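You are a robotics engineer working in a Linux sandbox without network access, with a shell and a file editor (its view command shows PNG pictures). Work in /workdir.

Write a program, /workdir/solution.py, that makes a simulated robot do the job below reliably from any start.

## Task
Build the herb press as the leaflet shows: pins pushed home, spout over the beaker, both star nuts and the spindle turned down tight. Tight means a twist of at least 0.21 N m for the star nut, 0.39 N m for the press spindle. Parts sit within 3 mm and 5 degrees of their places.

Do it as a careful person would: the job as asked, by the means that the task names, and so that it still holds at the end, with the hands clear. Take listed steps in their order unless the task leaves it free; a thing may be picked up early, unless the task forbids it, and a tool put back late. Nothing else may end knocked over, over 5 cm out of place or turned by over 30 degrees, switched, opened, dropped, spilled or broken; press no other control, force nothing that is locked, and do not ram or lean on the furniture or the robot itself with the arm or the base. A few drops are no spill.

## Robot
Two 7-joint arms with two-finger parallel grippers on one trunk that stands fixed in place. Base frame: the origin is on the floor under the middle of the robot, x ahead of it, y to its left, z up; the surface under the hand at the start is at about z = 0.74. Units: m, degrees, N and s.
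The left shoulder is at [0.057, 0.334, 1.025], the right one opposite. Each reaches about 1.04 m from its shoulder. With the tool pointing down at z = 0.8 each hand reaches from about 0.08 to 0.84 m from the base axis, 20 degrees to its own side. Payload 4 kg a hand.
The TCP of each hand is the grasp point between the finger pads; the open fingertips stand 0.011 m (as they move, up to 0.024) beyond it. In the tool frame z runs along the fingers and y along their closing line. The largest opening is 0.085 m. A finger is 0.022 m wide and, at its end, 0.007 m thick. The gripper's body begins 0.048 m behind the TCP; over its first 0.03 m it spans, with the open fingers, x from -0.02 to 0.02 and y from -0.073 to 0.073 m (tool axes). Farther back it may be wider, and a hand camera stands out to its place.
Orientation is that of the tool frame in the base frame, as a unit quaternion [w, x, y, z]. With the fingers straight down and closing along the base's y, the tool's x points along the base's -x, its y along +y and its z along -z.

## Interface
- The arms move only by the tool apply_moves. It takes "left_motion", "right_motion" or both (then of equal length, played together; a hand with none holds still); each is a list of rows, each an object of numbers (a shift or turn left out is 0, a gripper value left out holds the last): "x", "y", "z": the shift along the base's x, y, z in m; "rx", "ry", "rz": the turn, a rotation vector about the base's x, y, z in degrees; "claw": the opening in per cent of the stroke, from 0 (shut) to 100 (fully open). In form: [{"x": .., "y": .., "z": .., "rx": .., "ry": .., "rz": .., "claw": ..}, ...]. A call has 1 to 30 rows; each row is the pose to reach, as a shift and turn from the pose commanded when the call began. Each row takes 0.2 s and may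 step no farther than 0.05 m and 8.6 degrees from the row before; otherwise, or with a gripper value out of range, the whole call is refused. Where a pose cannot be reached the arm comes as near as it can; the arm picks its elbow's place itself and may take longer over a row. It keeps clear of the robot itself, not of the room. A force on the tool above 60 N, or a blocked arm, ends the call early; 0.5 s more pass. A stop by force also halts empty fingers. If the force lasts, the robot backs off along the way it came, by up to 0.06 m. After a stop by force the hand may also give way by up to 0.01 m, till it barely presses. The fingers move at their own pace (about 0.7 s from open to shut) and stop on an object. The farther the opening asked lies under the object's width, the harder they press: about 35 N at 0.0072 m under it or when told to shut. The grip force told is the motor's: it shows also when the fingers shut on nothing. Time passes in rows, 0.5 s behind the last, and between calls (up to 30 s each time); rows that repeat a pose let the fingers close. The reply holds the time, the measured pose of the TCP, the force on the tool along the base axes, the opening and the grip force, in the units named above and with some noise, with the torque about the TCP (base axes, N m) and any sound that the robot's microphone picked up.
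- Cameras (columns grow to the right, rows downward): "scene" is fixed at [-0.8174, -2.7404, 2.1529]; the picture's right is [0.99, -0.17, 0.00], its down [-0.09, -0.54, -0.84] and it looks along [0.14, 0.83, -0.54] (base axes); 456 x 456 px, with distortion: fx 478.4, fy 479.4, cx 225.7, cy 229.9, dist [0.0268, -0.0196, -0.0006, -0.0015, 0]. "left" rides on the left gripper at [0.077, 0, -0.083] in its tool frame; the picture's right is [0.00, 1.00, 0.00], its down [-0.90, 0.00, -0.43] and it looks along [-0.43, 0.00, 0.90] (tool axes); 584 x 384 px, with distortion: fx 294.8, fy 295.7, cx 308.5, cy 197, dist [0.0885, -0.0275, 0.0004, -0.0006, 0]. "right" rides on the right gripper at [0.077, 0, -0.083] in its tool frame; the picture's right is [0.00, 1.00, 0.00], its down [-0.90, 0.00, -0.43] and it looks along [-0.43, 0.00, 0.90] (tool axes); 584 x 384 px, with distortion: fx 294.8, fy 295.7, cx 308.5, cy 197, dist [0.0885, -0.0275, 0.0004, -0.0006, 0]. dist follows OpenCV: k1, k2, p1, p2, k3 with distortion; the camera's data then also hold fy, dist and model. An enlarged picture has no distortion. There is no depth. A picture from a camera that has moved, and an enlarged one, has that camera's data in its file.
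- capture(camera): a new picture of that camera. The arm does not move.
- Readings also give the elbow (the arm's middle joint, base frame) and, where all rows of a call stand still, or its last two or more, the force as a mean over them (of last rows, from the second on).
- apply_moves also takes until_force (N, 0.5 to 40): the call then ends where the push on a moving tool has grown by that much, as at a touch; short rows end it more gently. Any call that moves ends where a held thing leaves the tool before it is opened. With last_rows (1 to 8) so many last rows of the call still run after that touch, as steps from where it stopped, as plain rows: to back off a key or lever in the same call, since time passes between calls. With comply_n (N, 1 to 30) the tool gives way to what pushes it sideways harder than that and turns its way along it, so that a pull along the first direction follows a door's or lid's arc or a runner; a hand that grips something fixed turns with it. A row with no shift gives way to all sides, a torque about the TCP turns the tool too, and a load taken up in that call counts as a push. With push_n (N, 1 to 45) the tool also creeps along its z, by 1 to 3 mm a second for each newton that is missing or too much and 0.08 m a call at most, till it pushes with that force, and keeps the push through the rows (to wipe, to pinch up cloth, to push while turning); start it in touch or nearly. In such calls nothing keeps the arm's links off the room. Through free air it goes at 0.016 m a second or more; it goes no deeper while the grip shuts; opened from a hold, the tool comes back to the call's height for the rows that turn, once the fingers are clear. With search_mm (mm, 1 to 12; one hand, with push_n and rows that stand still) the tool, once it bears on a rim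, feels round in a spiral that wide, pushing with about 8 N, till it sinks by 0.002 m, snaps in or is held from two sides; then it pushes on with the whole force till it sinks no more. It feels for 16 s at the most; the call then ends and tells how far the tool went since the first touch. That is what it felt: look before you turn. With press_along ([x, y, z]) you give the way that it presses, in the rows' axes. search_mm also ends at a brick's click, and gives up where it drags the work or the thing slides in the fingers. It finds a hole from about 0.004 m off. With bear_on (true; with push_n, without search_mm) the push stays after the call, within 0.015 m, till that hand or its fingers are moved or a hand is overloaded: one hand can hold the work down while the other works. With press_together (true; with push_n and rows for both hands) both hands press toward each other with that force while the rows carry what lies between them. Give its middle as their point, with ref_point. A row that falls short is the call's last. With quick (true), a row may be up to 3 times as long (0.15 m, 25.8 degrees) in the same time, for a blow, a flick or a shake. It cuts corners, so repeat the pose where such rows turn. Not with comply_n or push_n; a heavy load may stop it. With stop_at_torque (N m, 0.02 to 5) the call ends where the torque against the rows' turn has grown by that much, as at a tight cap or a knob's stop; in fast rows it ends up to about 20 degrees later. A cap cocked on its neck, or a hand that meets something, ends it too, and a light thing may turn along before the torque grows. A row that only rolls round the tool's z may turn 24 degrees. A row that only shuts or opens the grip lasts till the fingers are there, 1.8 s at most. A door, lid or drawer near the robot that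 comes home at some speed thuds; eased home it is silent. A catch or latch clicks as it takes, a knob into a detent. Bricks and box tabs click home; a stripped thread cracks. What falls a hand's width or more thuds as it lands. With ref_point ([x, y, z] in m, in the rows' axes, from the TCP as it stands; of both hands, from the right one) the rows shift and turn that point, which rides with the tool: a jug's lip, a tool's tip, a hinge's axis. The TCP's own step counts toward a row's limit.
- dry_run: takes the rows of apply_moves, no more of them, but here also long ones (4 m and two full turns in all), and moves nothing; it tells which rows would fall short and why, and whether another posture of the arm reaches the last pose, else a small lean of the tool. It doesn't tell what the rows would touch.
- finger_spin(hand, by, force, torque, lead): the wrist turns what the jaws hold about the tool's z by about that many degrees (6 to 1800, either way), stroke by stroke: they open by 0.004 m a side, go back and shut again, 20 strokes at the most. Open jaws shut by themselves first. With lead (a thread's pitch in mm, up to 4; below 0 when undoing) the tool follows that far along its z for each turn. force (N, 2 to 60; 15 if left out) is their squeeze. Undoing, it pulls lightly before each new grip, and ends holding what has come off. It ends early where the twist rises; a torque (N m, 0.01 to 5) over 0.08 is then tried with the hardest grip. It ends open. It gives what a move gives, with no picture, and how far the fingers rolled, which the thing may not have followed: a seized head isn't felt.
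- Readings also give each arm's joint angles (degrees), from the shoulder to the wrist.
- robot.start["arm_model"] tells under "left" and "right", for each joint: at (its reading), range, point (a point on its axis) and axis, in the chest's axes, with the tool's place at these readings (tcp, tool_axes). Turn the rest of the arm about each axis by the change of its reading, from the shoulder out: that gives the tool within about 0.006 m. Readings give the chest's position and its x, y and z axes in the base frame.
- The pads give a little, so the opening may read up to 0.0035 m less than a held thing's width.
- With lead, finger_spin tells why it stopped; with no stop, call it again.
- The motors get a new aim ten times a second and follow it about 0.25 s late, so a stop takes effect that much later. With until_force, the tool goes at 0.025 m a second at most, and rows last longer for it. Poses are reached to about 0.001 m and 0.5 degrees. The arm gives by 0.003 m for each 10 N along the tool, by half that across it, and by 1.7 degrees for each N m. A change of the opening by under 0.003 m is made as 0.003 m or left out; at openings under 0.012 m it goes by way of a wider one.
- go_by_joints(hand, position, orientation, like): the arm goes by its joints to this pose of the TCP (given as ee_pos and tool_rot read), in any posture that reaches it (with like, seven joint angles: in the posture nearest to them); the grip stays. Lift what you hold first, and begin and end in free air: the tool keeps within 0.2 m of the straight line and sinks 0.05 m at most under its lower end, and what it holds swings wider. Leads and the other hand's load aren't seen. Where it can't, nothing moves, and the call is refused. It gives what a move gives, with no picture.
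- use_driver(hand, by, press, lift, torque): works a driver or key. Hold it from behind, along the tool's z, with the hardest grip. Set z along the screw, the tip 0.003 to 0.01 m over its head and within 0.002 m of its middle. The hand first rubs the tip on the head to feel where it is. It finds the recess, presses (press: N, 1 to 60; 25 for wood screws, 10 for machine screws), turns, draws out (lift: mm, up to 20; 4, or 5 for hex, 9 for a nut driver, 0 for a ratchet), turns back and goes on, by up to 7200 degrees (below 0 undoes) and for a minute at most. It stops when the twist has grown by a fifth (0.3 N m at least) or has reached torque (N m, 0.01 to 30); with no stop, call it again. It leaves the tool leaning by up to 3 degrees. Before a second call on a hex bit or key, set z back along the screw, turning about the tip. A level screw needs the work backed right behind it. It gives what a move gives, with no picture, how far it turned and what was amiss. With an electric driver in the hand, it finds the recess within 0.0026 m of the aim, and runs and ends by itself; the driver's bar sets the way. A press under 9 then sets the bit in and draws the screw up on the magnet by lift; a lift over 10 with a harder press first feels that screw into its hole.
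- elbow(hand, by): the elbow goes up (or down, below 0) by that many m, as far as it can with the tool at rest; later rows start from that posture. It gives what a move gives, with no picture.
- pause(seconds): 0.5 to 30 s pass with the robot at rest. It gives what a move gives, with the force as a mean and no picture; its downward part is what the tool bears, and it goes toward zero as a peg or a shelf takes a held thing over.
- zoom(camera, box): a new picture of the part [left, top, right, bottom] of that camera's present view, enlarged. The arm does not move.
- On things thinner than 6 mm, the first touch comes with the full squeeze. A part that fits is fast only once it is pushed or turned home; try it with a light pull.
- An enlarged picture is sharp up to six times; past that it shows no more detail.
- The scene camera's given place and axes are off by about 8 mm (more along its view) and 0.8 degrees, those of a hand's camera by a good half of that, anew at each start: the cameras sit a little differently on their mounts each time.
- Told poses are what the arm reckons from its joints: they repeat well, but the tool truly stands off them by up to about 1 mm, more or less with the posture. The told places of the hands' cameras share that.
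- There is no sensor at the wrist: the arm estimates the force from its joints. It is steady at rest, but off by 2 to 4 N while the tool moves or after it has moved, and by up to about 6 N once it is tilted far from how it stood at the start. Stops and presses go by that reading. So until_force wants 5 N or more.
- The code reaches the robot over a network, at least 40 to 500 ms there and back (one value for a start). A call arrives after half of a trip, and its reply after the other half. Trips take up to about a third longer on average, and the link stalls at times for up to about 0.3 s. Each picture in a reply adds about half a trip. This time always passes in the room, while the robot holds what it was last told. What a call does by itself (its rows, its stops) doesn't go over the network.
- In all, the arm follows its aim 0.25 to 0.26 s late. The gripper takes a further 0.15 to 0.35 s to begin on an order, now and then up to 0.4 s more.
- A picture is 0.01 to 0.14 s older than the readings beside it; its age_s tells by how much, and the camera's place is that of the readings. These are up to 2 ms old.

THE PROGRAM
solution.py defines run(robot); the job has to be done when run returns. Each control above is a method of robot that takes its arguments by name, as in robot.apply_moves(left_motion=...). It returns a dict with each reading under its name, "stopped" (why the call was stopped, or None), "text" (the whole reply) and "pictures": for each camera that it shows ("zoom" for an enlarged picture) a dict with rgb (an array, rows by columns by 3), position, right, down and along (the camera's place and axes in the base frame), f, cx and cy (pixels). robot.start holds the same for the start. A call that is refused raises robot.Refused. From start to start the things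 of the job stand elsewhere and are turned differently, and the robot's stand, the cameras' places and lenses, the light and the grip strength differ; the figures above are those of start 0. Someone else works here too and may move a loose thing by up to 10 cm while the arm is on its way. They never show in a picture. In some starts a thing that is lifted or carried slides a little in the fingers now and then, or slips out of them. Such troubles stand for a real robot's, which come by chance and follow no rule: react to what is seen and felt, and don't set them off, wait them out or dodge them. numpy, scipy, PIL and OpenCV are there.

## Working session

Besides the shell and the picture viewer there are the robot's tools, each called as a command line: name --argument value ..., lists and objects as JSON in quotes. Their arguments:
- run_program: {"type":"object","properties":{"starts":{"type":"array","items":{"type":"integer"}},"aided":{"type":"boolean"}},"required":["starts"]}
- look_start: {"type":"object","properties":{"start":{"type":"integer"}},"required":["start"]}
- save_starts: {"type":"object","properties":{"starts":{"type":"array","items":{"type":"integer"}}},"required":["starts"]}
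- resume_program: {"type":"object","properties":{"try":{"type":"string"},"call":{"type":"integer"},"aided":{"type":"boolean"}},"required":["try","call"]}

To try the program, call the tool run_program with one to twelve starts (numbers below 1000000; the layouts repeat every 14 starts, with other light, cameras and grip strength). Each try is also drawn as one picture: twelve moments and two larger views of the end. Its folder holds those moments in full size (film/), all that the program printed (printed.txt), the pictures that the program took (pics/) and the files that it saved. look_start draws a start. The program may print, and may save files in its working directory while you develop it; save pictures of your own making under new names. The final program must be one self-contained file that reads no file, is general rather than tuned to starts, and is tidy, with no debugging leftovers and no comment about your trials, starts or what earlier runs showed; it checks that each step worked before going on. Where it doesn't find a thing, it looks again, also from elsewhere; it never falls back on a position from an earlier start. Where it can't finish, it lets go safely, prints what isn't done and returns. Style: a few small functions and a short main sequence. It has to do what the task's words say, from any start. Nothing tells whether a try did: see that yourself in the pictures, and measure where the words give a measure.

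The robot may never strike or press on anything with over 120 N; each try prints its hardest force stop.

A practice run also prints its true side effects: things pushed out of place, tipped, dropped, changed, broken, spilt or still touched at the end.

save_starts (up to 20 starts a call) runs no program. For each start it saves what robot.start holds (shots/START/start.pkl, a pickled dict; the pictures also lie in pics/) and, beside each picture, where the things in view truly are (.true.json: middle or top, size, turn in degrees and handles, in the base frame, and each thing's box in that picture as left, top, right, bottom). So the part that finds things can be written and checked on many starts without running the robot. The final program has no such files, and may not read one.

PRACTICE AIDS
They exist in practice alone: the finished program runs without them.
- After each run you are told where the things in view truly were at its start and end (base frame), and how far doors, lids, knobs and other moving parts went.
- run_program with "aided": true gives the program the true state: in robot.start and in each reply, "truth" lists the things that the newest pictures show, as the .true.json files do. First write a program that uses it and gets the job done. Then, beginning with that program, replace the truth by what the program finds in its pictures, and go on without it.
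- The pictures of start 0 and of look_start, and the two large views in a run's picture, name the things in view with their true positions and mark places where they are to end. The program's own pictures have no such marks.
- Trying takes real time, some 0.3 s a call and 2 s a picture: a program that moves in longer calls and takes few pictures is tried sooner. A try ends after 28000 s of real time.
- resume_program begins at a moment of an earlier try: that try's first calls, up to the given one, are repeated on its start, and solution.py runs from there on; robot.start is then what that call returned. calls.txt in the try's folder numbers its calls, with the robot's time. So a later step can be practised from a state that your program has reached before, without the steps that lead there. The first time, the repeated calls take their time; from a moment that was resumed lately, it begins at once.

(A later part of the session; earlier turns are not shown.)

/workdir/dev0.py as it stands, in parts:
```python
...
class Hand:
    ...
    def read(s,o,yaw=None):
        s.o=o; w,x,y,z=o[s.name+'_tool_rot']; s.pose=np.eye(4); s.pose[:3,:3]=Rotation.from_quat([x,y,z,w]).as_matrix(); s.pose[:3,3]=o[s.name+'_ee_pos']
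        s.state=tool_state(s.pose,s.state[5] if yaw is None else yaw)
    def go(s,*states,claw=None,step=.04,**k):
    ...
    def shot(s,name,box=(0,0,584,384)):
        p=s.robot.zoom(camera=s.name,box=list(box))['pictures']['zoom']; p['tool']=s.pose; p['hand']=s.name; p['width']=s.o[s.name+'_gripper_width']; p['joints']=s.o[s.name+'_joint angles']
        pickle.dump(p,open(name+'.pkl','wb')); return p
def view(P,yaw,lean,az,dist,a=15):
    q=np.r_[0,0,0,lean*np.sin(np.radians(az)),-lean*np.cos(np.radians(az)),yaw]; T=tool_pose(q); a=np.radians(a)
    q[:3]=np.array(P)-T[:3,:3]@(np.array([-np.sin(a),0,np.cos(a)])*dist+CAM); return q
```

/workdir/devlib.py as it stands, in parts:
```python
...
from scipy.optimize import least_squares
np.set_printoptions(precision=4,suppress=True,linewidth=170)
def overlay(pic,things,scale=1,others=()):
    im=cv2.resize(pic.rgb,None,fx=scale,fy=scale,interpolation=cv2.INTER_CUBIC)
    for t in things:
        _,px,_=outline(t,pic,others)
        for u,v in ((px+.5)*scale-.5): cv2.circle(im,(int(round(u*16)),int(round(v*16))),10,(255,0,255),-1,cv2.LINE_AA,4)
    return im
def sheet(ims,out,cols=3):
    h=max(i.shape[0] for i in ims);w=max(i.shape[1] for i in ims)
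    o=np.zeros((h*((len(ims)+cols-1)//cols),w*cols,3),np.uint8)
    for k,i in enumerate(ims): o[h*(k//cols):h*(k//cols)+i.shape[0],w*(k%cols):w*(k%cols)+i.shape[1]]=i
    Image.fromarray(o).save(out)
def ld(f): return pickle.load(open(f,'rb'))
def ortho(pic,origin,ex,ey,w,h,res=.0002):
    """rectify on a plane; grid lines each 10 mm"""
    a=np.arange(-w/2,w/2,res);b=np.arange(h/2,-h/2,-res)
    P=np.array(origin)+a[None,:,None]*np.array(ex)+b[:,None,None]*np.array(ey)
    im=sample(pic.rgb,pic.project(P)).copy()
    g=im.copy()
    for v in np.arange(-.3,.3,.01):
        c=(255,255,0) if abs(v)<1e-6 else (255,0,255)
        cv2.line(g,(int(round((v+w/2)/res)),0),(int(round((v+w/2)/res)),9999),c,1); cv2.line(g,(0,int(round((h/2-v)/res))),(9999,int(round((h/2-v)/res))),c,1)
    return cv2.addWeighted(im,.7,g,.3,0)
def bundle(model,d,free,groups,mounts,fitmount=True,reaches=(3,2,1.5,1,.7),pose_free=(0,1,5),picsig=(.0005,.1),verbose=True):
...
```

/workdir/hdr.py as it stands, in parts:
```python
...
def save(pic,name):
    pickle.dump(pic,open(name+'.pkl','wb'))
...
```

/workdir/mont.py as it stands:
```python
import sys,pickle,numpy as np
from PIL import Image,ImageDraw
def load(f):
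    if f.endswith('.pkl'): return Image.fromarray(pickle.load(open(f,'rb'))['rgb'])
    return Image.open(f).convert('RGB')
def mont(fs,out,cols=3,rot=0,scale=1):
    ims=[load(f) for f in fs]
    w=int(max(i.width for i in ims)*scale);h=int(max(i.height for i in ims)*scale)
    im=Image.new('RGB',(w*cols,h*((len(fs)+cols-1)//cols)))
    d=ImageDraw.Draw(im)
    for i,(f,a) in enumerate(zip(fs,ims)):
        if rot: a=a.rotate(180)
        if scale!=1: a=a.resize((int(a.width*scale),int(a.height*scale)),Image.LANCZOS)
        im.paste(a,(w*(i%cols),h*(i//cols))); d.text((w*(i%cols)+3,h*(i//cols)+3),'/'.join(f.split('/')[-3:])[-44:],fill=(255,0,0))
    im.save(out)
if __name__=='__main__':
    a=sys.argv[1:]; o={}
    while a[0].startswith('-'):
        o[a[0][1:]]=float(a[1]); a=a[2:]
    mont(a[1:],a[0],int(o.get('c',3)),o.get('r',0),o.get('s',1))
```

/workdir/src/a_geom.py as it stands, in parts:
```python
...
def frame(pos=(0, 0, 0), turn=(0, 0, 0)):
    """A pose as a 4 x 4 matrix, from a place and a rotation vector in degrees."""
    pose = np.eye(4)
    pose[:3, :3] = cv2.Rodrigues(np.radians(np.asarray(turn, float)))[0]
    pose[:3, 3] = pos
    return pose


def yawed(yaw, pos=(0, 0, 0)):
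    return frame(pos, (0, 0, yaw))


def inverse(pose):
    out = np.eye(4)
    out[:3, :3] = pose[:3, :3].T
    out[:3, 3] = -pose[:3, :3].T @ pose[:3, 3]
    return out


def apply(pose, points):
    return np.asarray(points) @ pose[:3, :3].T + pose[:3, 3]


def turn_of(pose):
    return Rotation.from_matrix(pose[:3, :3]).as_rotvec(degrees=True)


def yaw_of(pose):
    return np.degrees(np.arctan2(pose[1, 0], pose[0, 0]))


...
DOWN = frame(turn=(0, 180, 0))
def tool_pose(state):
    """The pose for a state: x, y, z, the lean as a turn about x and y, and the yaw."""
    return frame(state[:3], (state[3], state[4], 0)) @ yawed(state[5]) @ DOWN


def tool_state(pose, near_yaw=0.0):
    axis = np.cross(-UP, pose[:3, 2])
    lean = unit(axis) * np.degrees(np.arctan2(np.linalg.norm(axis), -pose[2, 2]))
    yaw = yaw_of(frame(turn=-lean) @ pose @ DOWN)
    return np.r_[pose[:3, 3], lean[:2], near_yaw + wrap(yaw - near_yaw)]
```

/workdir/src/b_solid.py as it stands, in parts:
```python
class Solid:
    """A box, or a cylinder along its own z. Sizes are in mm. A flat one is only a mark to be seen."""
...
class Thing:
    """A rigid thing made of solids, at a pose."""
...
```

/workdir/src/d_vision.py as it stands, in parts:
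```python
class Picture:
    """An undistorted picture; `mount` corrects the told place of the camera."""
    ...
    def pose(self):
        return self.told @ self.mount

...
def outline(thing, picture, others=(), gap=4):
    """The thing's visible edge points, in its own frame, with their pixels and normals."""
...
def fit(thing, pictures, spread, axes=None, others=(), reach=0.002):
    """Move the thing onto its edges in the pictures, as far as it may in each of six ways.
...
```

View /workdir/start0/pics/000_scene.png

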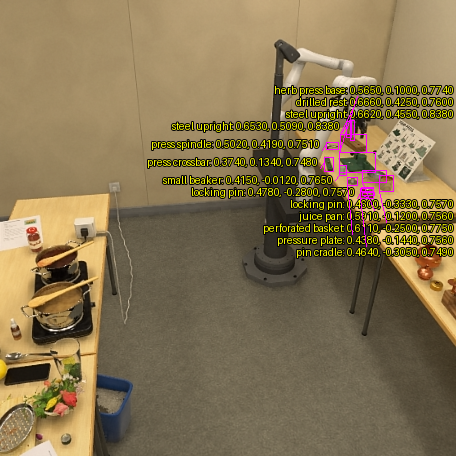

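```bash
cd /workdir; python3 mont.py -c 2 -s 1.2 v/a.png runs/007_start0/sv_left[0-3].pkl runs/007_start0/sv_right[0-3].pkl; ls v | head -50
```

```text
a.png
b.png
starts0.png
starts1.png
starts2.png
```

View /workdir/v/a.png

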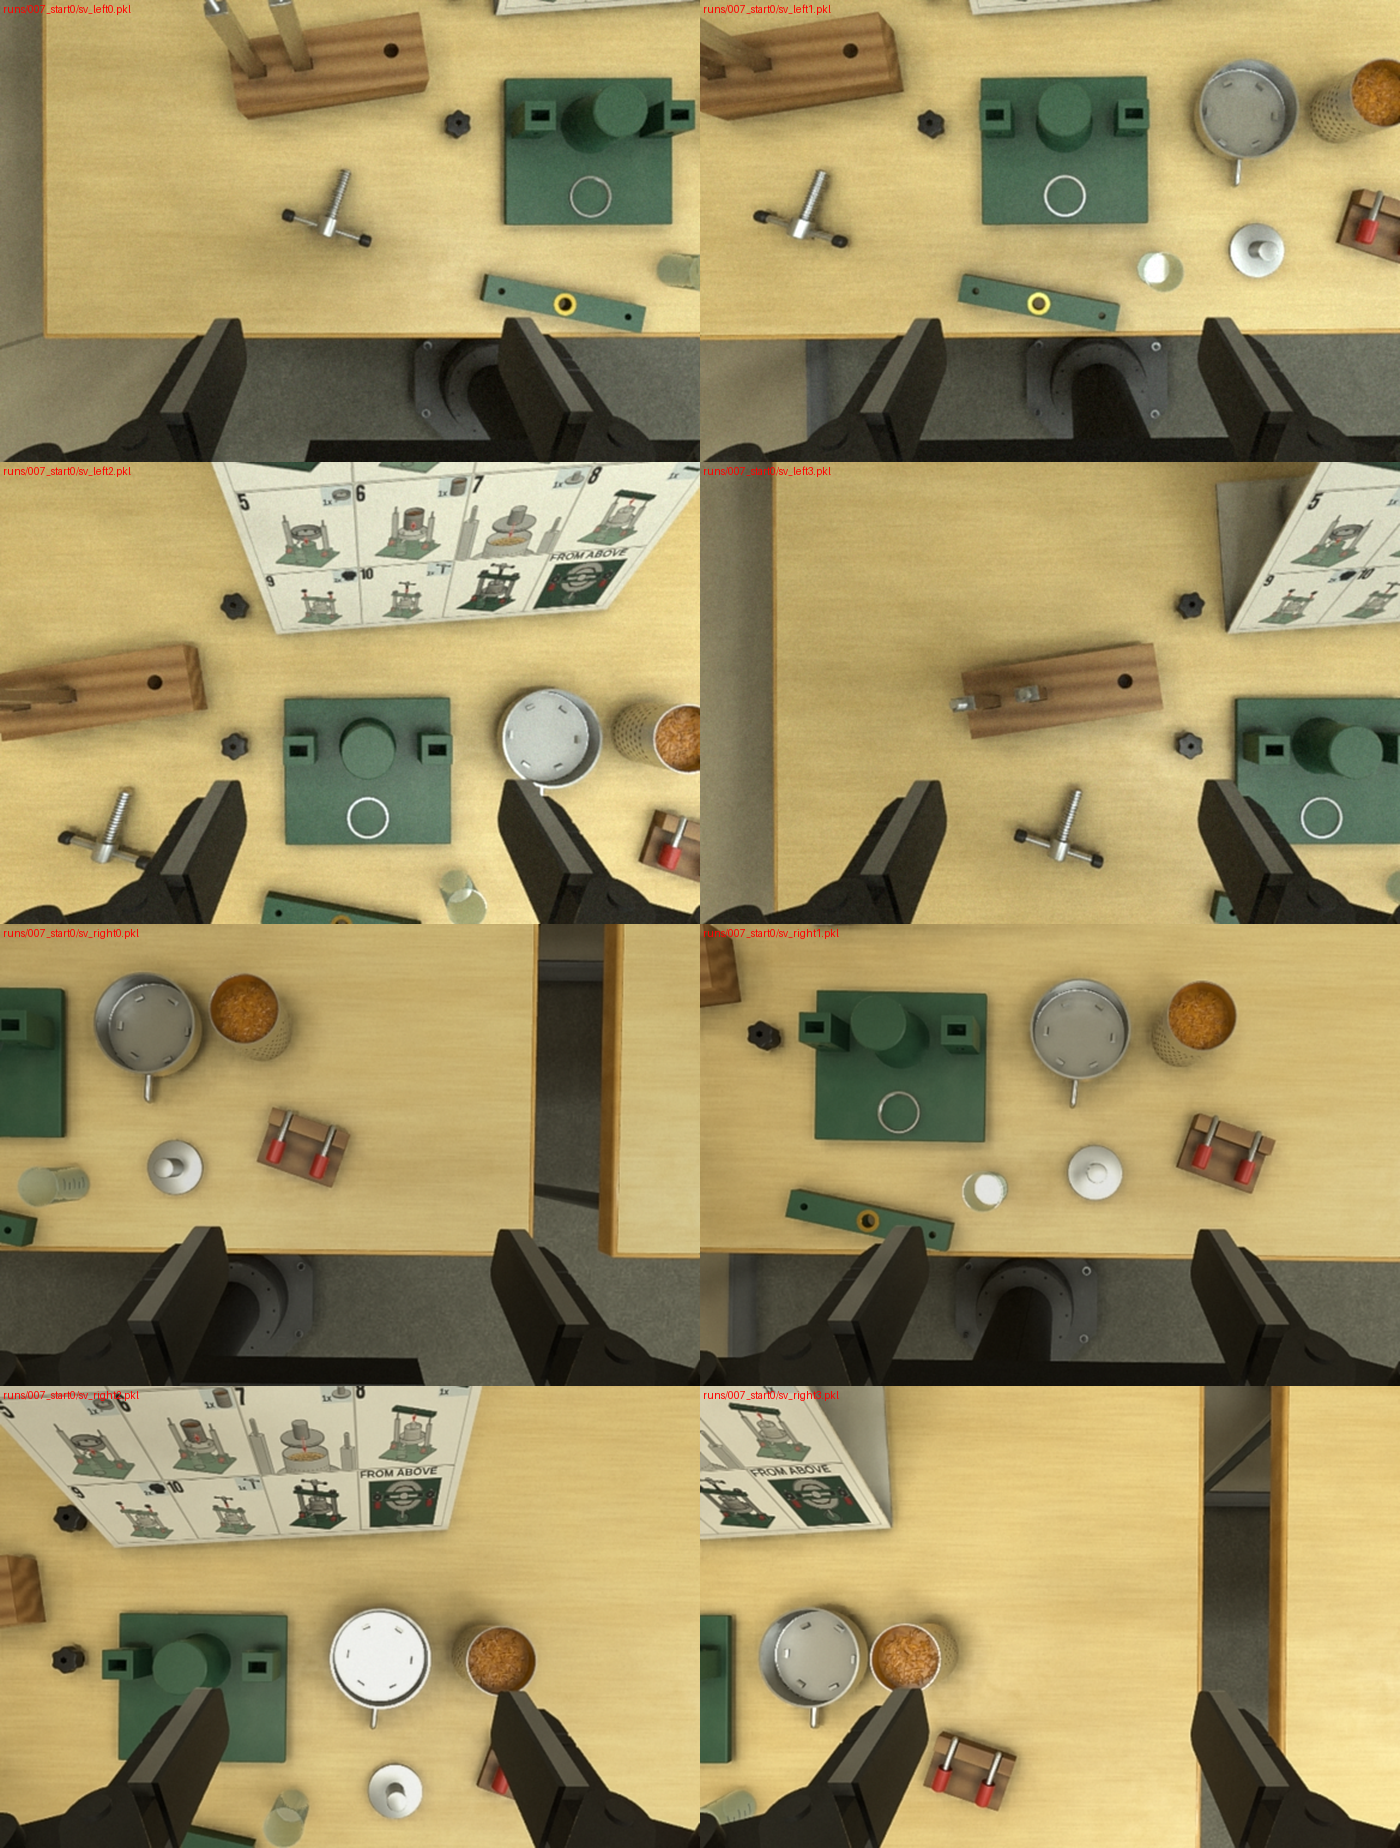

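```bash
cd /workdir; cat > src/c_parts.py <<'EOF'


ALONG_X, ALONG_Y = (0, 90, 0), (90, 0, 0)
SIDES = (1, -1)
SHAPES = {
    "base": [Solid((185, 210, 0), (-32.6, 0, 10)), Solid((59.8, 58), (0, 0, 39)),
             Solid((51.3, 0), (-90, 0, 14.3), bore=46.2)]
    + [solid for s in SIDES for solid in (Solid((33.3, 35.7, 40.3), (0, 80 * s, 30.15)),
                                          Solid((12.9, 20.9, 0), (0, 80 * s, 50.3)),
                                          Solid((8.8, 0), (-16.7, 80 * s, 35), ALONG_X))],
    "rest": [Solid((80, 230, 40), (0, 0, 20)), Solid((17.7, 0), (0, -75, 40))],
    "cradle": [Solid((71, 100, 8), (0, 0, 4)), Solid((20, 100, 10.5), (25.5, 0, 13.25))],
    "upright": [Solid((12, 20, 154), (0, 0, 77)), Solid((8, 26), (0, 0, 167))],
    "pin": [Solid((18, 27), (-13.5, 0, 0), ALONG_X), Solid((8, 40), (20, 0, 0), ALONG_X)],
    "beaker": [Solid((41.5, 49), (0, 0, 24.5), bore=38), Solid((43, 0), (0, 0, 51))],
    "pan": [Solid((116.9, 22), (0, 0, 22), bore=111.9), Solid((111, 12), (0, 0, 7), rims=False),
            Solid((7.7, 34), (-75, 0, 15), ALONG_X, rims=False)],
    "basket": [Solid((75.6, 70), (0, 0, 35), bore=73)],
    "plate": [Solid((68.6, 5.5), (0, 0, 2.75)), Solid((24, 26), (0, 0, 18.5))],
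    "crossbar": [Solid((34, 200, 16), (0, 0, 8)), Solid((27.5, 0), (0, 0, 16), bore=17.3)]
    + [Solid((9.3, 0), (0, 80 * s, 16)) for s in SIDES],
    "nut": [Solid((33, 12), (0, 0, 14), lobes=1.5), Solid((22, 8), (0, 0, 4)), Solid((8, 0), (0, 0, 20))],
    "spindle": [Solid((16, 64), (0, 0, 32)), Solid((25.7, 24), (0, 0, 76)),
                Solid((8.8, 86), (0, 0, 76), ALONG_Y, rims=False)]
    + [Solid((15.6, 14), (0, 50 * s, 76), ALONG_Y) for s in SIDES],
}
EOF
cat > mk.sh <<'EOF'
#!/bin/bash
# dev: mk.sh test.py -> solution.py (physical tests with the dev Hand class)
cd /workdir
cat src/a_geom.py src/b_solid.py src/c_parts.py src/d_vision.py dev0.py dev1.py "$1" > solution.py
EOF
chmod +x mk.sh
python3 - <<'EOF'
import pickle,numpy as np
M=pickle.load(open('/workdir/mounts.pkl','rb'))
open('/workdir/dev1.py','w').write("MOUNT={'left':np.array(%s),'right':np.array(%s)}\n"%(M['0left'].round(6).tolist(),M['0right'].round(6).tolist())+'''
np.set_printoptions(precision=4,suppress=True,linewidth=170)
from PIL import Image
def T(kind,pose): return Thing(kind,SHAPES[kind],pose)
def look(h,name,box=(0,0,584,384)):
    p=Picture(h.shot(name,box),MOUNT[h.name]); p.name=name; return p
def draw(p,things,others=()):
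    im=cv2.resize(p.rgb,None,fx=1.5,fy=1.5,interpolation=cv2.INTER_CUBIC)
    for t in things:
        _,px,_=outline(t,p,others)
        for u,v in ((px+.5)*1.5-.5): cv2.circle(im,(int(round(u*16)),int(round(v*16))),10,(255,0,255),-1,cv2.LINE_AA,4)
    Image.fromarray(im).save(p.name+'.png')
def rep(h,tag=''):
    o=h.o;n=h.name
    print(tag,'t',o['time'],(h.state*[1e3,1e3,1e3,1,1,1]).round(1),'F',o[n+'_force'],'M',o[n+'_moment'],'w',o[n+'_gripper_width'],'g',o[n+'_finger_force'],o['stopped'],[l for l in o['text'].split('\\n') if 'ound' in l or 'heard' in l])
def grip(h,mm,rows=5):
    return h.go(*[h.state]*rows,claw=min(100,mm/.852))
def rel(h,d=(0,0,0),**k):
    return h.go(h.state+np.r_[d,[0]*(6-len(d))],**k)
def truth(o,name):
    return [(t['centre'],t['yaw'],t['tilt']) for t in o.get('truth',[]) if name in t['name']]
''')
EOF
mkdir -p t; cat > t/1.py <<'EOF'
def run(robot):
    L,R=Hand(robot,'left'),Hand(robot,'right')
    R.go(np.r_[R.state[:2],1.1,0,0,0],[.4,-.42,1.1,0,0,0])
    L.go([.5,.35,1.1,0,0,90])
    base=T('base',yawed(0,(.598,.1,.74)))
    L.go(view([.58,.1,.76],150,15,0,.33)); p=look(L,'base',(130,30,470,260)); print(fit(base,[p],[.005,.005,0,0,0,2],reach=.004),base.pose[:3,3],yaw_of(base.pose)); draw(p,[base])
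    rest=T('rest',yawed(9,(.666,.425,.74)))
    up=T('upright',rest.pose@frame((0,.03,.008)))
    # closing along upright's x (thin way): tool yaw 90+9
    L.go([.66,.455,1.02,0,0,99],claw=45)
    L.go([.66,.455,.975,0,0,99])
    p=look(L,'up0'); print(fit(up,[p],[.002,.002,0,1,1,2],others=[rest]),up.pose[:3,3],turn_of(up.pose)); draw(p,[up,rest],[rest])
    g=apply(up.pose,[0,0,.138])
    L.go(np.r_[g[:2],.95,0,0,99],np.r_[g,0,0,99]); rep(L,'at')
    o=grip(L,0); rep(L,'grip'); print(o['text'])
    p=look(L,'up1')
    rel(L,(0,0,.012),step=.004); rep(L,'lift')
    rel(L,(0,0,.06),step=.02); rep(L,'lift')
    up.pose=L.pose@inverse(tool_pose(np.r_[g,0,0,99]))@up.pose
    p=look(L,'up2'); print(up.pose[:3,3],turn_of(up.pose)); print(fit(up,[p],[.002,.002,.001,2,2,2]),up.pose[:3,3],turn_of(up.pose)); draw(p,[up])
    held=inverse(L.pose)@up.pose; print('held',held[:3,3],turn_of(held@DOWN))
    seat=base.pose@frame((0,.08,.010))
    q=tool_state(frame((0,0,.055))@seat@inverse(held),90)
    L.go(q+[0,0,.02,0,0,0],q); rep(L,'above')
    up.pose=L.pose@held
    p=look(L,'up3'); print(fit(base,[p],[.001,.001,0,0,0,.2],others=[up]),base.pose[:3,3]); print(up.pose[:3,3],fit(up,[p],[.002,.002,.001,2,2,2]),up.pose[:3,3],turn_of(up.pose)); draw(p,[base,up],[up])
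    seat=base.pose@frame((0,.08,.010)); held=inverse(L.pose)@up.pose
    q=tool_state(frame((0,0,-.004))@seat@inverse(held),90)
    o=L.go(q+[0,0,.05,0,0,0],q,step=.004,until_force=10); rep(L,'in'); print(o['text']); print('foot',(L.pose@held)[:3,3]-seat[:3,3])
    p=look(L,'up4')
EOF
./mk.sh t/1.py
```

```text
(no output)
```

run_program --starts '[0]' --aided true

```text
start 0: the program ran to its end; ended at 33 s after 17 calls; force stops 0; side effects: press upright1 is still touched; picture: runs/008_start0/film.png
truly, at the start (base frame, m): steel upright middle [0.653, 0.509, 0.838], turned -81.0 degrees; locking pin middle [0.478, -0.28, 0.757], turned -109.0 degrees; steel upright middle [0.662, 0.455, 0.838], turned -81.0 degrees; locking pin middle [0.46, -0.333, 0.757], turned -109.0 degrees; small beaker middle [0.415, -0.012, 0.765], turned 7.0 degrees; juice pan middle [0.591, -0.12, 0.756], turned -95.0 degrees; perforated basket middle [0.611, -0.25, 0.775], turned 106.0 degrees; pressure plate middle [0.438, -0.144, 0.756], turned -110.0 degrees; press crossbar middle [0.374, 0.134, 0.748], turned -102.0 degrees; star nut middle [0.599, 0.266, 0.75], turned -150.0 degrees; star nut middle [0.773, 0.265, 0.75], turned 130.0 degrees; press spindle middle [0.502, 0.419, 0.751], turned -108.0 degrees; drilled rest middle [0.666, 0.425, 0.76], turned -81.0 degrees; herb press base middle [0.565, 0.1, 0.774], turned -90.0 degrees; pin cradle middle [0.464, -0.305, 0.749], turned -109.0 degrees
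truly, at the end (base frame, m): steel upright middle [0.653, 0.509, 0.838], turned -81.0 degrees; locking pin middle [0.478, -0.28, 0.757], turned -109.0 degrees; steel upright middle [0.598, 0.18, 0.878], turned -96.0 degrees; locking pin middle [0.46, -0.333, 0.757], turned -109.0 degrees; small beaker middle [0.415, -0.012, 0.765], turned 7.0 degrees; juice pan middle [0.591, -0.12, 0.756], turned -95.0 degrees; perforated basket middle [0.611, -0.25, 0.775], turned 106.0 degrees; pressure plate middle [0.438, -0.144, 0.756], turned -110.0 degrees; press crossbar middle [0.374, 0.134, 0.748], turned -102.0 degrees; star nut middle [0.599, 0.266, 0.75], turned -150.0 degrees; star nut middle [0.773, 0.265, 0.75], turned 130.0 degrees; press spindle middle [0.502, 0.42, 0.751], turned -108.0 degrees; herb press base middle [0.565, 0.1, 0.774], turned -90.0 degrees; drilled rest middle [0.666, 0.425, 0.76], turned -81.0 degrees; leaflet middle [0.85, 0.012, 0.873], turned -86.0 degrees; pin cradle middle [0.464, -0.305, 0.749], turned -109.0 degrees
1002]
right_tool_rot: [0.0, 0.0, 1.0, 0.0]
right_force: [0.6, -0.3, -0.9]
right_mean force: [0.62, -0.22, -0.92]
right_moment: [0.12, 0.04, 0.01]
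right_gripper_width: 0.0852
right_finger_force: 0.1
right_joint angles: [-72.5, 18.2, -76.9, 89.4, 17.7, 86.6, 175.2]
right_elbow: [0.0878, -0.4529, 1.4268]
left joints allow a turn about the tool's z of: [110.0, -290.0]
chest position: [-0.0001, 0.0, 1.0248]
chest axes: [[1.0, 0.0, 0.0], [0.0, 1.0, 0.0], [0.0, 0.0, 1.0]]
lift t 23.4 [663.3 454.3 898.   -0.2   0.1  98.8] F [0.3, 0.4, -2.0] M [-0.02, 0.17, -0.06] w 0.012 g 34.3 None []
lift t 24.9 [662.9 454.3 958.2  -0.3   0.1  98.8] F [-0.7, -0.4, -2.9] M [0.1, 0.02, -0.2] w 0.012 g 35.4 None []
[0.6618 0.4531 0.8202] [-0.4447  0.4762  9.3854]
0.8708767 [0.6622 0.4547 0.82  ] [-0.1703  0.2744 13.3131]
held [-0.0013  0.0002  0.1382] [-0.1881 -0.0522 85.4464]
above t 28.7 [597.2 179.6 943.8  -0.2   0.   85.9] F [0.6, 0.2, -2.1] M [0.05, 0.24, -0.09] w 0.012 g 34.6 None []
0.9798303 [0.5981 0.1009 0.74  ]
[0.5971 0.1805 0.8056] 0.85217905 [0.5963 0.1801 0.805 ] [-0.3302  0.2713  2.1189]
!! left stopped in row 8 (left hand): the force on the tool changed by as much as was asked; the commanded pose now lies on the row's line, as far along as the tool got []
in t 32.1 [597.9 180.3 927.5   0.1  -0.3  83.7] F [-0.5, -0.3, -1.3] M [0.15, 0.02, -0.09] w 0.012 g 34.7 stopped in row 8 (left hand): the force on the tool changed by as much as was asked; the commanded pose now lies on the row's line, as far along as the tool got []
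time: 32.1
left_ee_pos: [0.5979, 0.1803, 0.9275]
left_tool_rot: [0.003, -0.667, 0.745, -0.001]
left_force: [-0.5, -0.3, -1.3]
left_moment: [0.15, 0.02, -0.09]
left_gripper_width: 0.012
left_finger_force: 34.7
left_joint angles: [-3.2, 44.3, -37.6, 71.6, 26.9, 72.4, 62.1]
left_elbow: [0.3501, 0.353, 1.3288]
right_ee_pos: [0.3999, -0.4195, 1.1002]
right_tool_rot: [0.0, 0.0, 1.0, 0.0]
right_force: [0.9, 0.1, 0.0]
right_moment: [-0.16, 0.01, 0.02]
right_gripper_width: 0.0852
right_finger_force: 0.1
right_joint angles: [-72.5, 18.2, -76.9, 89.4, 17.7, 86.6, 175.2]
right_elbow: [0.088, -0.4531, 1.4271]
left joints allow a turn about the tool's z of: [130.0, -290.0]
chest position: [-0.0001, 0.0, 1.0248]
chest axes: [[1.0, 0.0, 0.0], [0.0, 1.0, 0.0], [0.0, 0.0, 1.0]]
stopped in row 8 (left hand): the force on the tool changed by as much as was asked; the commanded pose now lies on the row's line, as far along as the tool got
foot [-0.0001  0.0006  0.0387]
```

```bash
cd /workdir; head -40 runs/008_start0/printed.txt | cut -c1-250; python3 mont.py -c 2 -s 1 v/a.png runs/008_start0/{base,up0,up2,up3}.png runs/008_start0/up{1,4}.pkl
```

```text
0.93477297 [0.5973 0.1006 0.74  ] 0.08489799227525749
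0.9435238 [0.6617 0.4546 0.748 ] [-0.1217  0.312   9.6261]
at t 18.6 [663.2 455.  886.3  -0.2   0.1  98.8] F [1.0, 1.5, 1.2] M [-0.21, 0.23, -0.15] w 0.0388 g 0.0 None []
grip t 21.2 [662.8 454.7 886.2  -0.2   0.1  98.8] F [0.8, 1.4, 1.3] M [-0.17, 0.24, -0.19] w 0.012 g 34.5 None []
time: 21.2
left_ee_pos: [0.6628, 0.4547, 0.8862]
left_tool_rot: [0.002, 0.759, -0.651, 0.0]
left_force: [0.8, 1.4, 1.3]
left_mean force: [0.75, 1.44, 1.15]
left_moment: [-0.17, 0.24, -0.19]
left_gripper_width: 0.012
left_finger_force: 34.5
left_joint angles: [-25.1, 53.3, -31.9, 58.8, 25.9, 74.3, 78.3]
left_elbow: [0.3609, 0.4779, 1.2791]
right_ee_pos: [0.3999, -0.4195, 1.1002]
right_tool_rot: [0.0, 0.0, 1.0, 0.0]
right_force: [0.6, -0.3, -0.9]
right_mean force: [0.62, -0.22, -0.92]
right_moment: [0.12, 0.04, 0.01]
right_gripper_width: 0.0852
right_finger_force: 0.1
right_joint angles: [-72.5, 18.2, -76.9, 89.4, 17.7, 86.6, 175.2]
right_elbow: [0.0878, -0.4529, 1.4268]
left joints allow a turn about the tool's z of: [110.0, -290.0]
chest position: [-0.0001, 0.0, 1.0248]
chest axes: [[1.0, 0.0, 0.0], [0.0, 1.0, 0.0], [0.0, 0.0, 1.0]]
lift t 23.4 [663.3 454.3 898.   -0.2   0.1  98.8] F [0.3, 0.4, -2.0] M [-0.02, 0.17, -0.06] w 0.012 g 34.3 None []
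lift t 24.9 [662.9 454.3 958.2  -0.3   0.1  98.8] F [-0.7, -0.4, -2.9] M [0.1, 0.02, -0.2] w 0.012 g 35.4 None []
[0.6618 0.4531 0.8202] [-0.4447  0.4762  9.3854]
0.8708767 [0.6622 0.4547 0.82  ] [-0.1703  0.2744 13.3131]
held [-0.0013  0.0002  0.1382] [-0.1881 -0.0522 85.4464]
above t 28.7 [597.2 179.6 943.8  -0.2   0.   85.9] F [0.6, 0.2, -2.1] M [0.05, 0.24, -0.09] w 0.012 g 34.6 None []
0.9798303 [0.5981 0.1009 0.74  ]
[0.5971 0.1805 0.8056] 0.85217905 [0.5963 0.1801 0.805 ] [-0.3302  0.2713  2.1189]
!! left stopped in row 8 (left hand): the force on the tool changed by as much as was asked; the commanded pose now lies on the row's line, as far along as the tool got []
in t 32.1 [597.9 180.3 927.5   0.1  -0.3  83.7] F [-0.5, -0.3, -1.3] M [0.15, 0.02, -0.09] w 0.012 g 34.7 stopped in row 8 (left hand): the force on the tool changed by as much as was asked; the commanded pose now lies on the row's line, as far along
time: 32.1
left_ee_pos: [0.5979, 0.1803, 0.9275]
left_tool_rot: [0.003, -0.667, 0.745, -0.001]
left_force: [-0.5, -0.3, -1.3]
```

View /workdir/v/a.png

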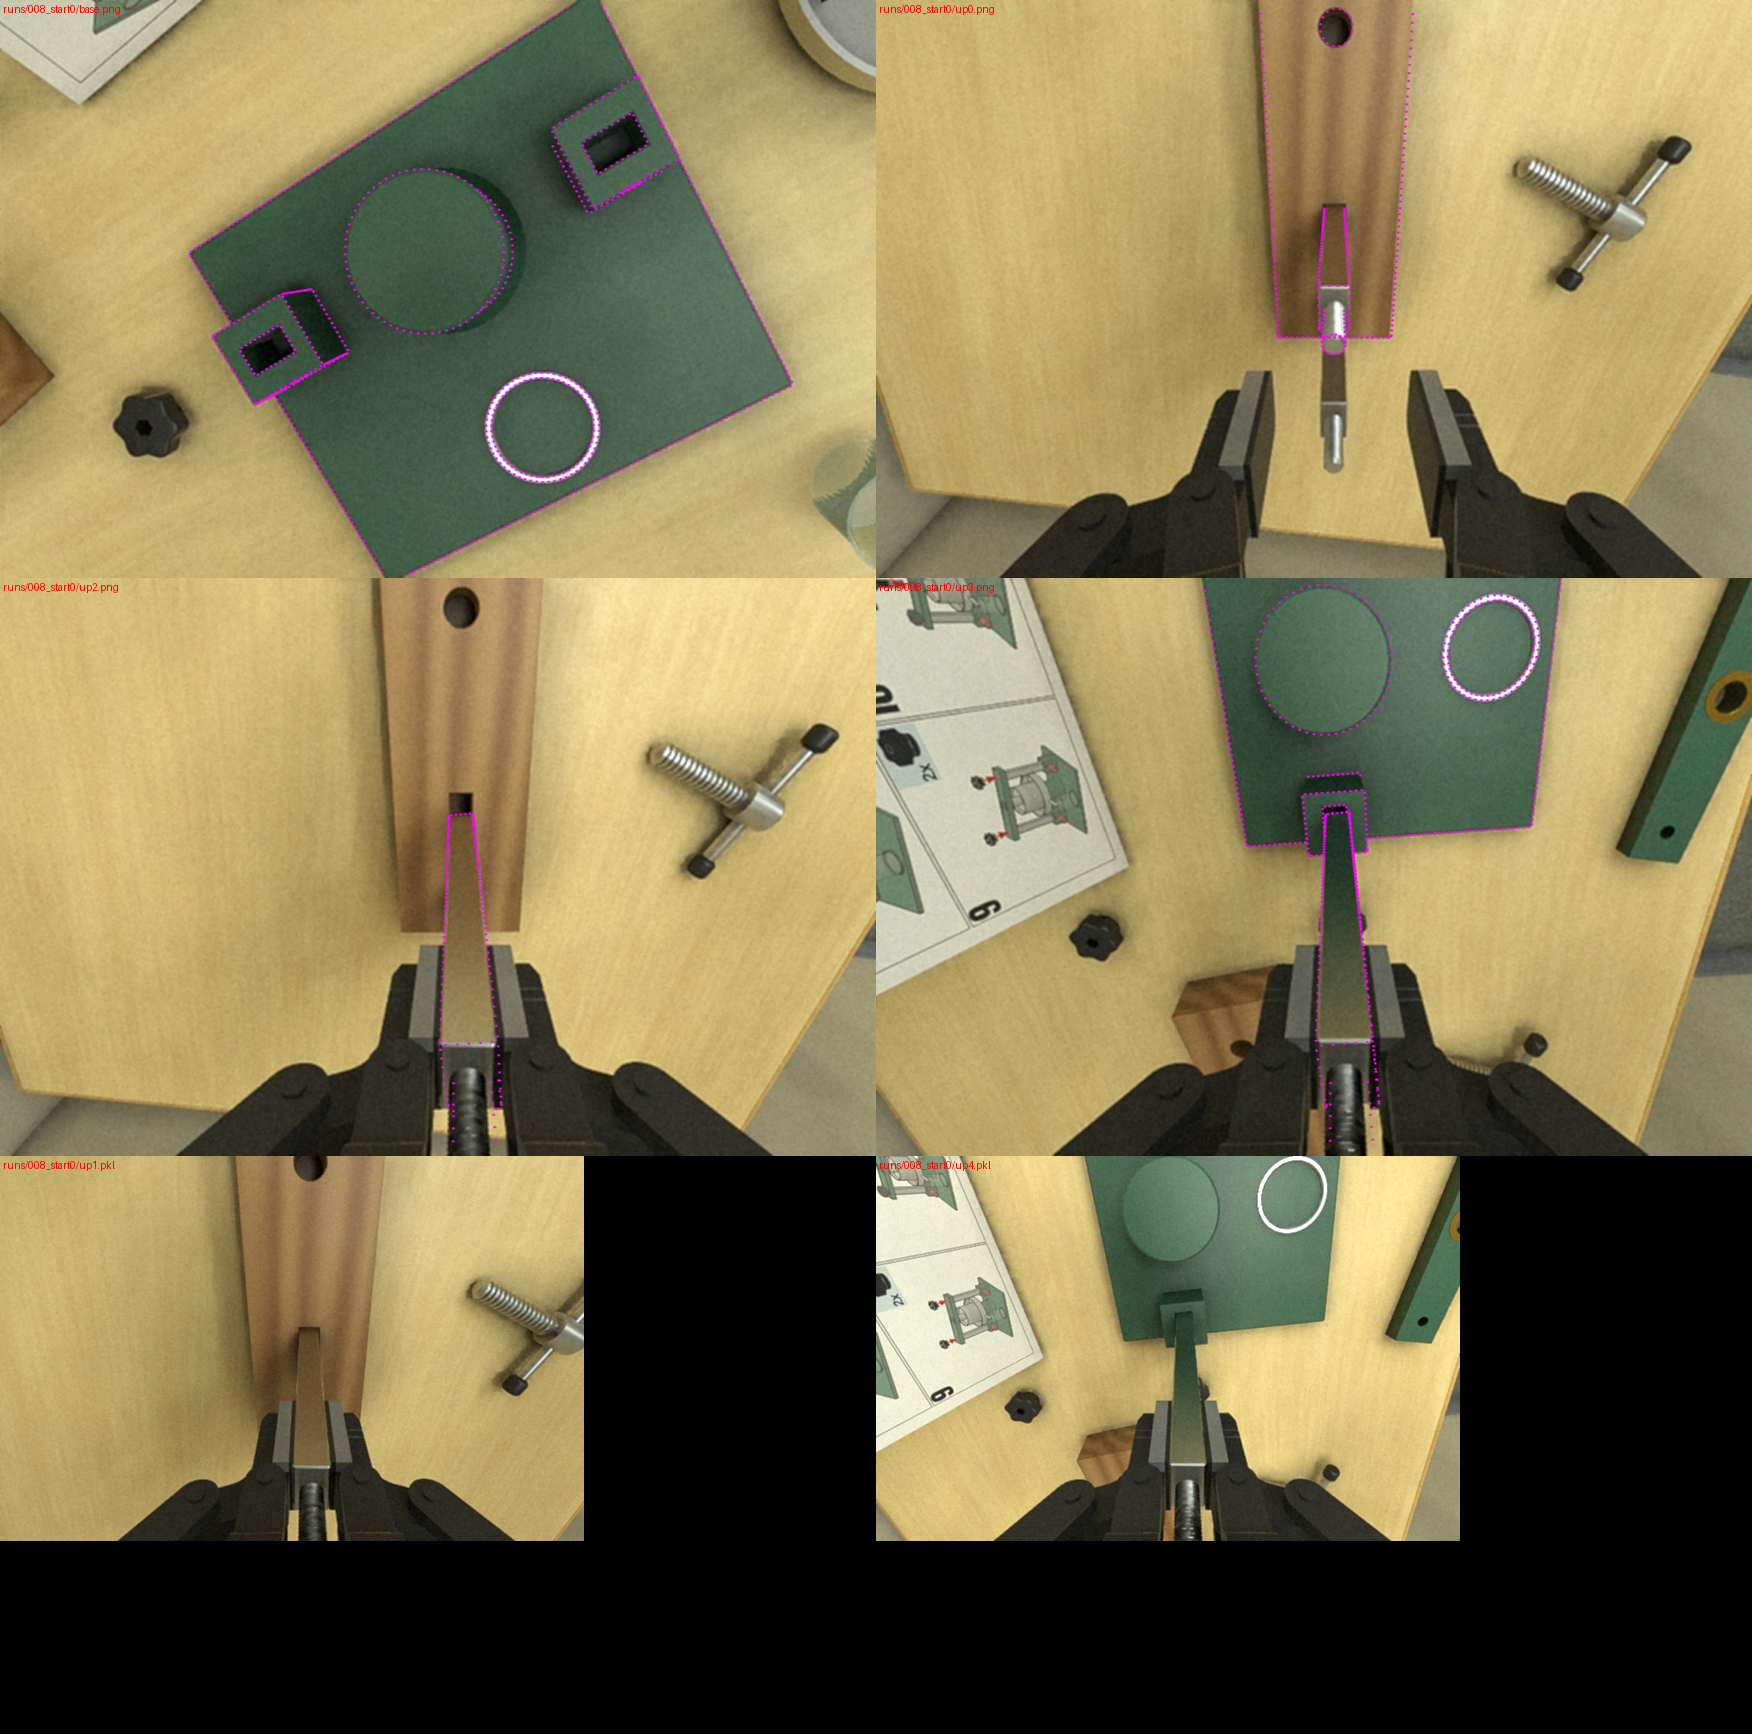

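```bash
cd /workdir; cat > t/2.py <<'EOF'
def run(robot):
    L=Hand(robot,'left')
    L.go([.6,.2,1.0,0,0,90]); L.go([.6,.2,.95,0,0,90])
    C=np.zeros(3); M0=L.state.copy()
    for d in [(0,0,0)]*3+[(1,0,0)]*4+[(-1,0,0)]*4+[(0,1,0)]*3+[(0,-1,0)]*3+[(0,0,-10)]*3+[(0,0,10)]*3+[(30,0,0),(-30,0,0),(0,30,0),(0,-30,0),(0,0,0),(0.3,0,0),(0.3,0,0),(0.3,0,0)]:
        o=robot.apply_moves(left_motion=[dict(x=d[0]/1000,y=d[1]/1000,z=d[2]/1000)]); L.read(o); C+=d
        print(d,((L.state-M0)*[1e3,1e3,1e3,1,1,1]-np.r_[C,0,0,0]).round(2),o['left_force'])
    for k in range(3):
        o=robot.pause(seconds=1); L.read(o); print('pause',((L.state-M0)*[1e3,1e3,1e3,1,1,1]-np.r_[C,0,0,0]).round(2),o['left_force'])
    for k in range(4):
        rows=[dict(z=-.004*(i+1)*(1-2*(k%2))) for i in range(8)]+[dict(z=-.032*(1-2*(k%2)))]*3
        o=robot.apply_moves(left_motion=rows); L.read(o); C[2]+=-32*(1-2*(k%2)); print('long',((L.state-M0)*[1e3,1e3,1e3,1,1,1]-np.r_[C,0,0,0]).round(2),o['left_force'])
EOF
./mk.sh t/2.py
```

```text
(no output)
```

run_program --starts '[0]' --aided true

```text
start 0: the program ran to its end; ended at 58 s after 40 calls; force stops 0; side effects: none; picture: runs/009_start0/film.png
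truly, at the start (base frame, m): steel upright middle [0.653, 0.509, 0.838], turned -81.0 degrees; locking pin middle [0.478, -0.28, 0.757], turned -109.0 degrees; steel upright middle [0.662, 0.455, 0.838], turned -81.0 degrees; locking pin middle [0.46, -0.333, 0.757], turned -109.0 degrees; small beaker middle [0.415, -0.012, 0.765], turned 7.0 degrees; juice pan middle [0.591, -0.12, 0.756], turned -95.0 degrees; perforated basket middle [0.611, -0.25, 0.775], turned 106.0 degrees; pressure plate middle [0.438, -0.144, 0.756], turned -110.0 degrees; press crossbar middle [0.374, 0.134, 0.748], turned -102.0 degrees; star nut middle [0.599, 0.266, 0.75], turned -150.0 degrees; star nut middle [0.773, 0.265, 0.75], turned 130.0 degrees; press spindle middle [0.502, 0.419, 0.751], turned -108.0 degrees; drilled rest middle [0.666, 0.425, 0.76], turned -81.0 degrees; herb press base middle [0.565, 0.1, 0.774], turned -90.0 degrees; pin cradle middle [0.464, -0.305, 0.749], turned -109.0 degrees
truly, at the end (base frame, m): steel upright middle [0.653, 0.509, 0.838], turned -81.0 degrees; locking pin middle [0.478, -0.28, 0.757], turned -109.0 degrees; steel upright middle [0.662, 0.455, 0.838], turned -81.0 degrees; locking pin middle [0.46, -0.333, 0.757], turned -109.0 degrees; small beaker middle [0.415, -0.012, 0.765], turned 7.0 degrees; juice pan middle [0.591, -0.12, 0.756], turned -95.0 degrees; perforated basket middle [0.611, -0.25, 0.775], turned 106.0 degrees; pressure plate middle [0.438, -0.144, 0.756], turned -110.0 degrees; press crossbar middle [0.374, 0.134, 0.748], turned -102.0 degrees; star nut middle [0.599, 0.266, 0.75], turned -150.0 degrees; star nut middle [0.773, 0.265, 0.75], turned 130.0 degrees; press spindle middle [0.502, 0.419,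 0.751], turned -108.0 degrees; herb press base middle [0.565, 0.1, 0.774], turned -90.0 degrees; drilled rest middle [0.666, 0.425, 0.76], turned -81.0 degrees; leaflet middle [0.85, 0.012, 0.873], turned -86.0 degrees; pin cradle middle [0.464, -0.305, 0.749], turned -109.0 degrees
(0, 0, 0) [ 0.4  -0.4   0.6  -0.08 -0.08  0.  ] [0.7, -0.7, 0.4]
(0, 0, 0) [ 0.4  -0.4   0.5  -0.08  0.08  0.  ] [0.7, -0.8, 0.4]
(0, 0, 0) [ 0.4  -0.4   0.5  -0.08  0.08  0.  ] [0.8, -0.7, 0.3]
(1, 0, 0) [ 0.1  -0.2   0.3  -0.08  0.08  0.  ] [0.6, -0.5, 0.8]
(1, 0, 0) [ 0.2  -0.6   0.5  -0.08  0.08  0.  ] [0.3, -0.2, 0.4]
(1, 0, 0) [ 0.1  -0.7   0.2  -0.08  0.08  0.  ] [0.0, 0.1, 0.4]
(1, 0, 0) [ 0.3   0.3   0.2  -0.08  0.08  0.  ] [0.1, 0.0, 0.2]
(-1, 0, 0) [-0.4  -0.7   0.1  -0.08  0.08  0.  ] [0.0, 0.1, 0.7]
(-1, 0, 0) [ 0.   -0.2   0.2  -0.08  0.08  0.  ] [0.3, 0.3, 0.8]
(-1, 0, 0) [-0.1  -0.2   0.4  -0.08  0.08  0.  ] [0.5, -0.2, 0.8]
(-1, 0, 0) [ 0.1  -0.2   0.4  -0.08 -0.08  0.  ] [0.2, -0.1, 0.1]
(0, 1, 0) [ 0.4  -0.1   0.3  -0.08  0.08  0.  ] [0.2, -0.3, -0.2]
(0, 1, 0) [ 0.3   0.    0.6  -0.08  0.08  0.  ] [0.4, -0.2, 0.0]
(0, 1, 0) [ 0.7  -0.1   0.4  -0.08  0.08  0.  ] [0.7, -0.2, 0.1]
(0, -1, 0) [ 0.4  -0.2   0.5  -0.08  0.08  0.  ] [1.0, -0.2, 0.1]
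(0, -1, 0) [ 0.1   0.    0.6  -0.08  0.08  0.  ] [1.2, 0.0, 0.1]
(0, -1, 0) [-0.1  -0.4   0.5  -0.08  0.08  0.  ] [1.0, 0.1, 0.5]
(0, 0, -10) [ 0.2  -0.2   1.   -0.08  0.08  0.  ] [0.3, 0.0, 1.1]
(0, 0, -10) [ 0.2  -0.6   0.2  -0.08  0.08 -0.08] [-0.3, -0.7, 1.0]
(0, 0, -10) [-0.3  -0.4   0.6  -0.08  0.08  0.  ] [-0.4, -1.2, 0.6]
(0, 0, 10) [-0.2  -0.1   0.8  -0.08  0.08  0.  ] [-0.3, -0.4, 0.2]
(0, 0, 10) [-0.1  -0.3   0.2  -0.08  0.08  0.  ] [0.3, 0.5, 0.0]
(0, 0, 10) [-0.4  -0.1   0.5  -0.08 -0.08  0.  ] [-0.1, 0.1, 0.0]
(30, 0, 0) [-0.4   0.    0.2  -0.08  0.08  0.  ] [-0.9, -0.9, 0.2]
(-30, 0, 0) [ 0.4  -0.3   0.8  -0.08 -0.24  0.  ] [0.2, 0.5, 0.1]
(0, 30, 0) [ 0.1  -1.    0.6  -0.24 -0.08 -0.16] [-0.2, -0.9, 0.2]
(0, -30, 0) [ 0.   0.4 -0.2  0.   0.   0. ] [0.3, -0.2, 0.2]
(0, 0, 0) [-0.2   0.    0.1  -0.08  0.08  0.  ] [0.3, -0.4, 0.4]
(0.3, 0, 0) [-0.5   0.    0.1  -0.08  0.08  0.  ] [0.3, -0.4, 0.4]
(0.3, 0, 0) [ 0.1  -0.4   0.1  -0.08  0.08  0.  ] [0.1, -0.1, 0.0]
(0.3, 0, 0) [-0.2  -0.3   0.2  -0.08  0.08  0.  ] [0.0, -0.1, -0.1]
pause [-0.3  -0.3   0.1  -0.08  0.08  0.  ] [0.0, -0.1, 0.0]
pause [-0.2  -0.3   0.1  -0.08  0.08  0.  ] [0.1, -0.2, 0.1]
pause [-0.2  -0.3   0.1  -0.08  0.08  0.  ] [0.1, -0.2, 0.1]
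long [ 0.3  -0.6   0.6  -0.08  0.08  0.  ] [0.4, 1.2, 0.6]
long [-0.1  -0.3   0.3  -0.08  0.08  0.  ] [0.1, 0.0, -0.1]
long [ 0.3  -0.6   0.5  -0.08  0.08  0.  ] [0.8, 0.1, 1.3]
long [ 0.1  -0.1   0.7  -0.08  0.08  0.  ] [0.9, -0.8, 0.8]
```

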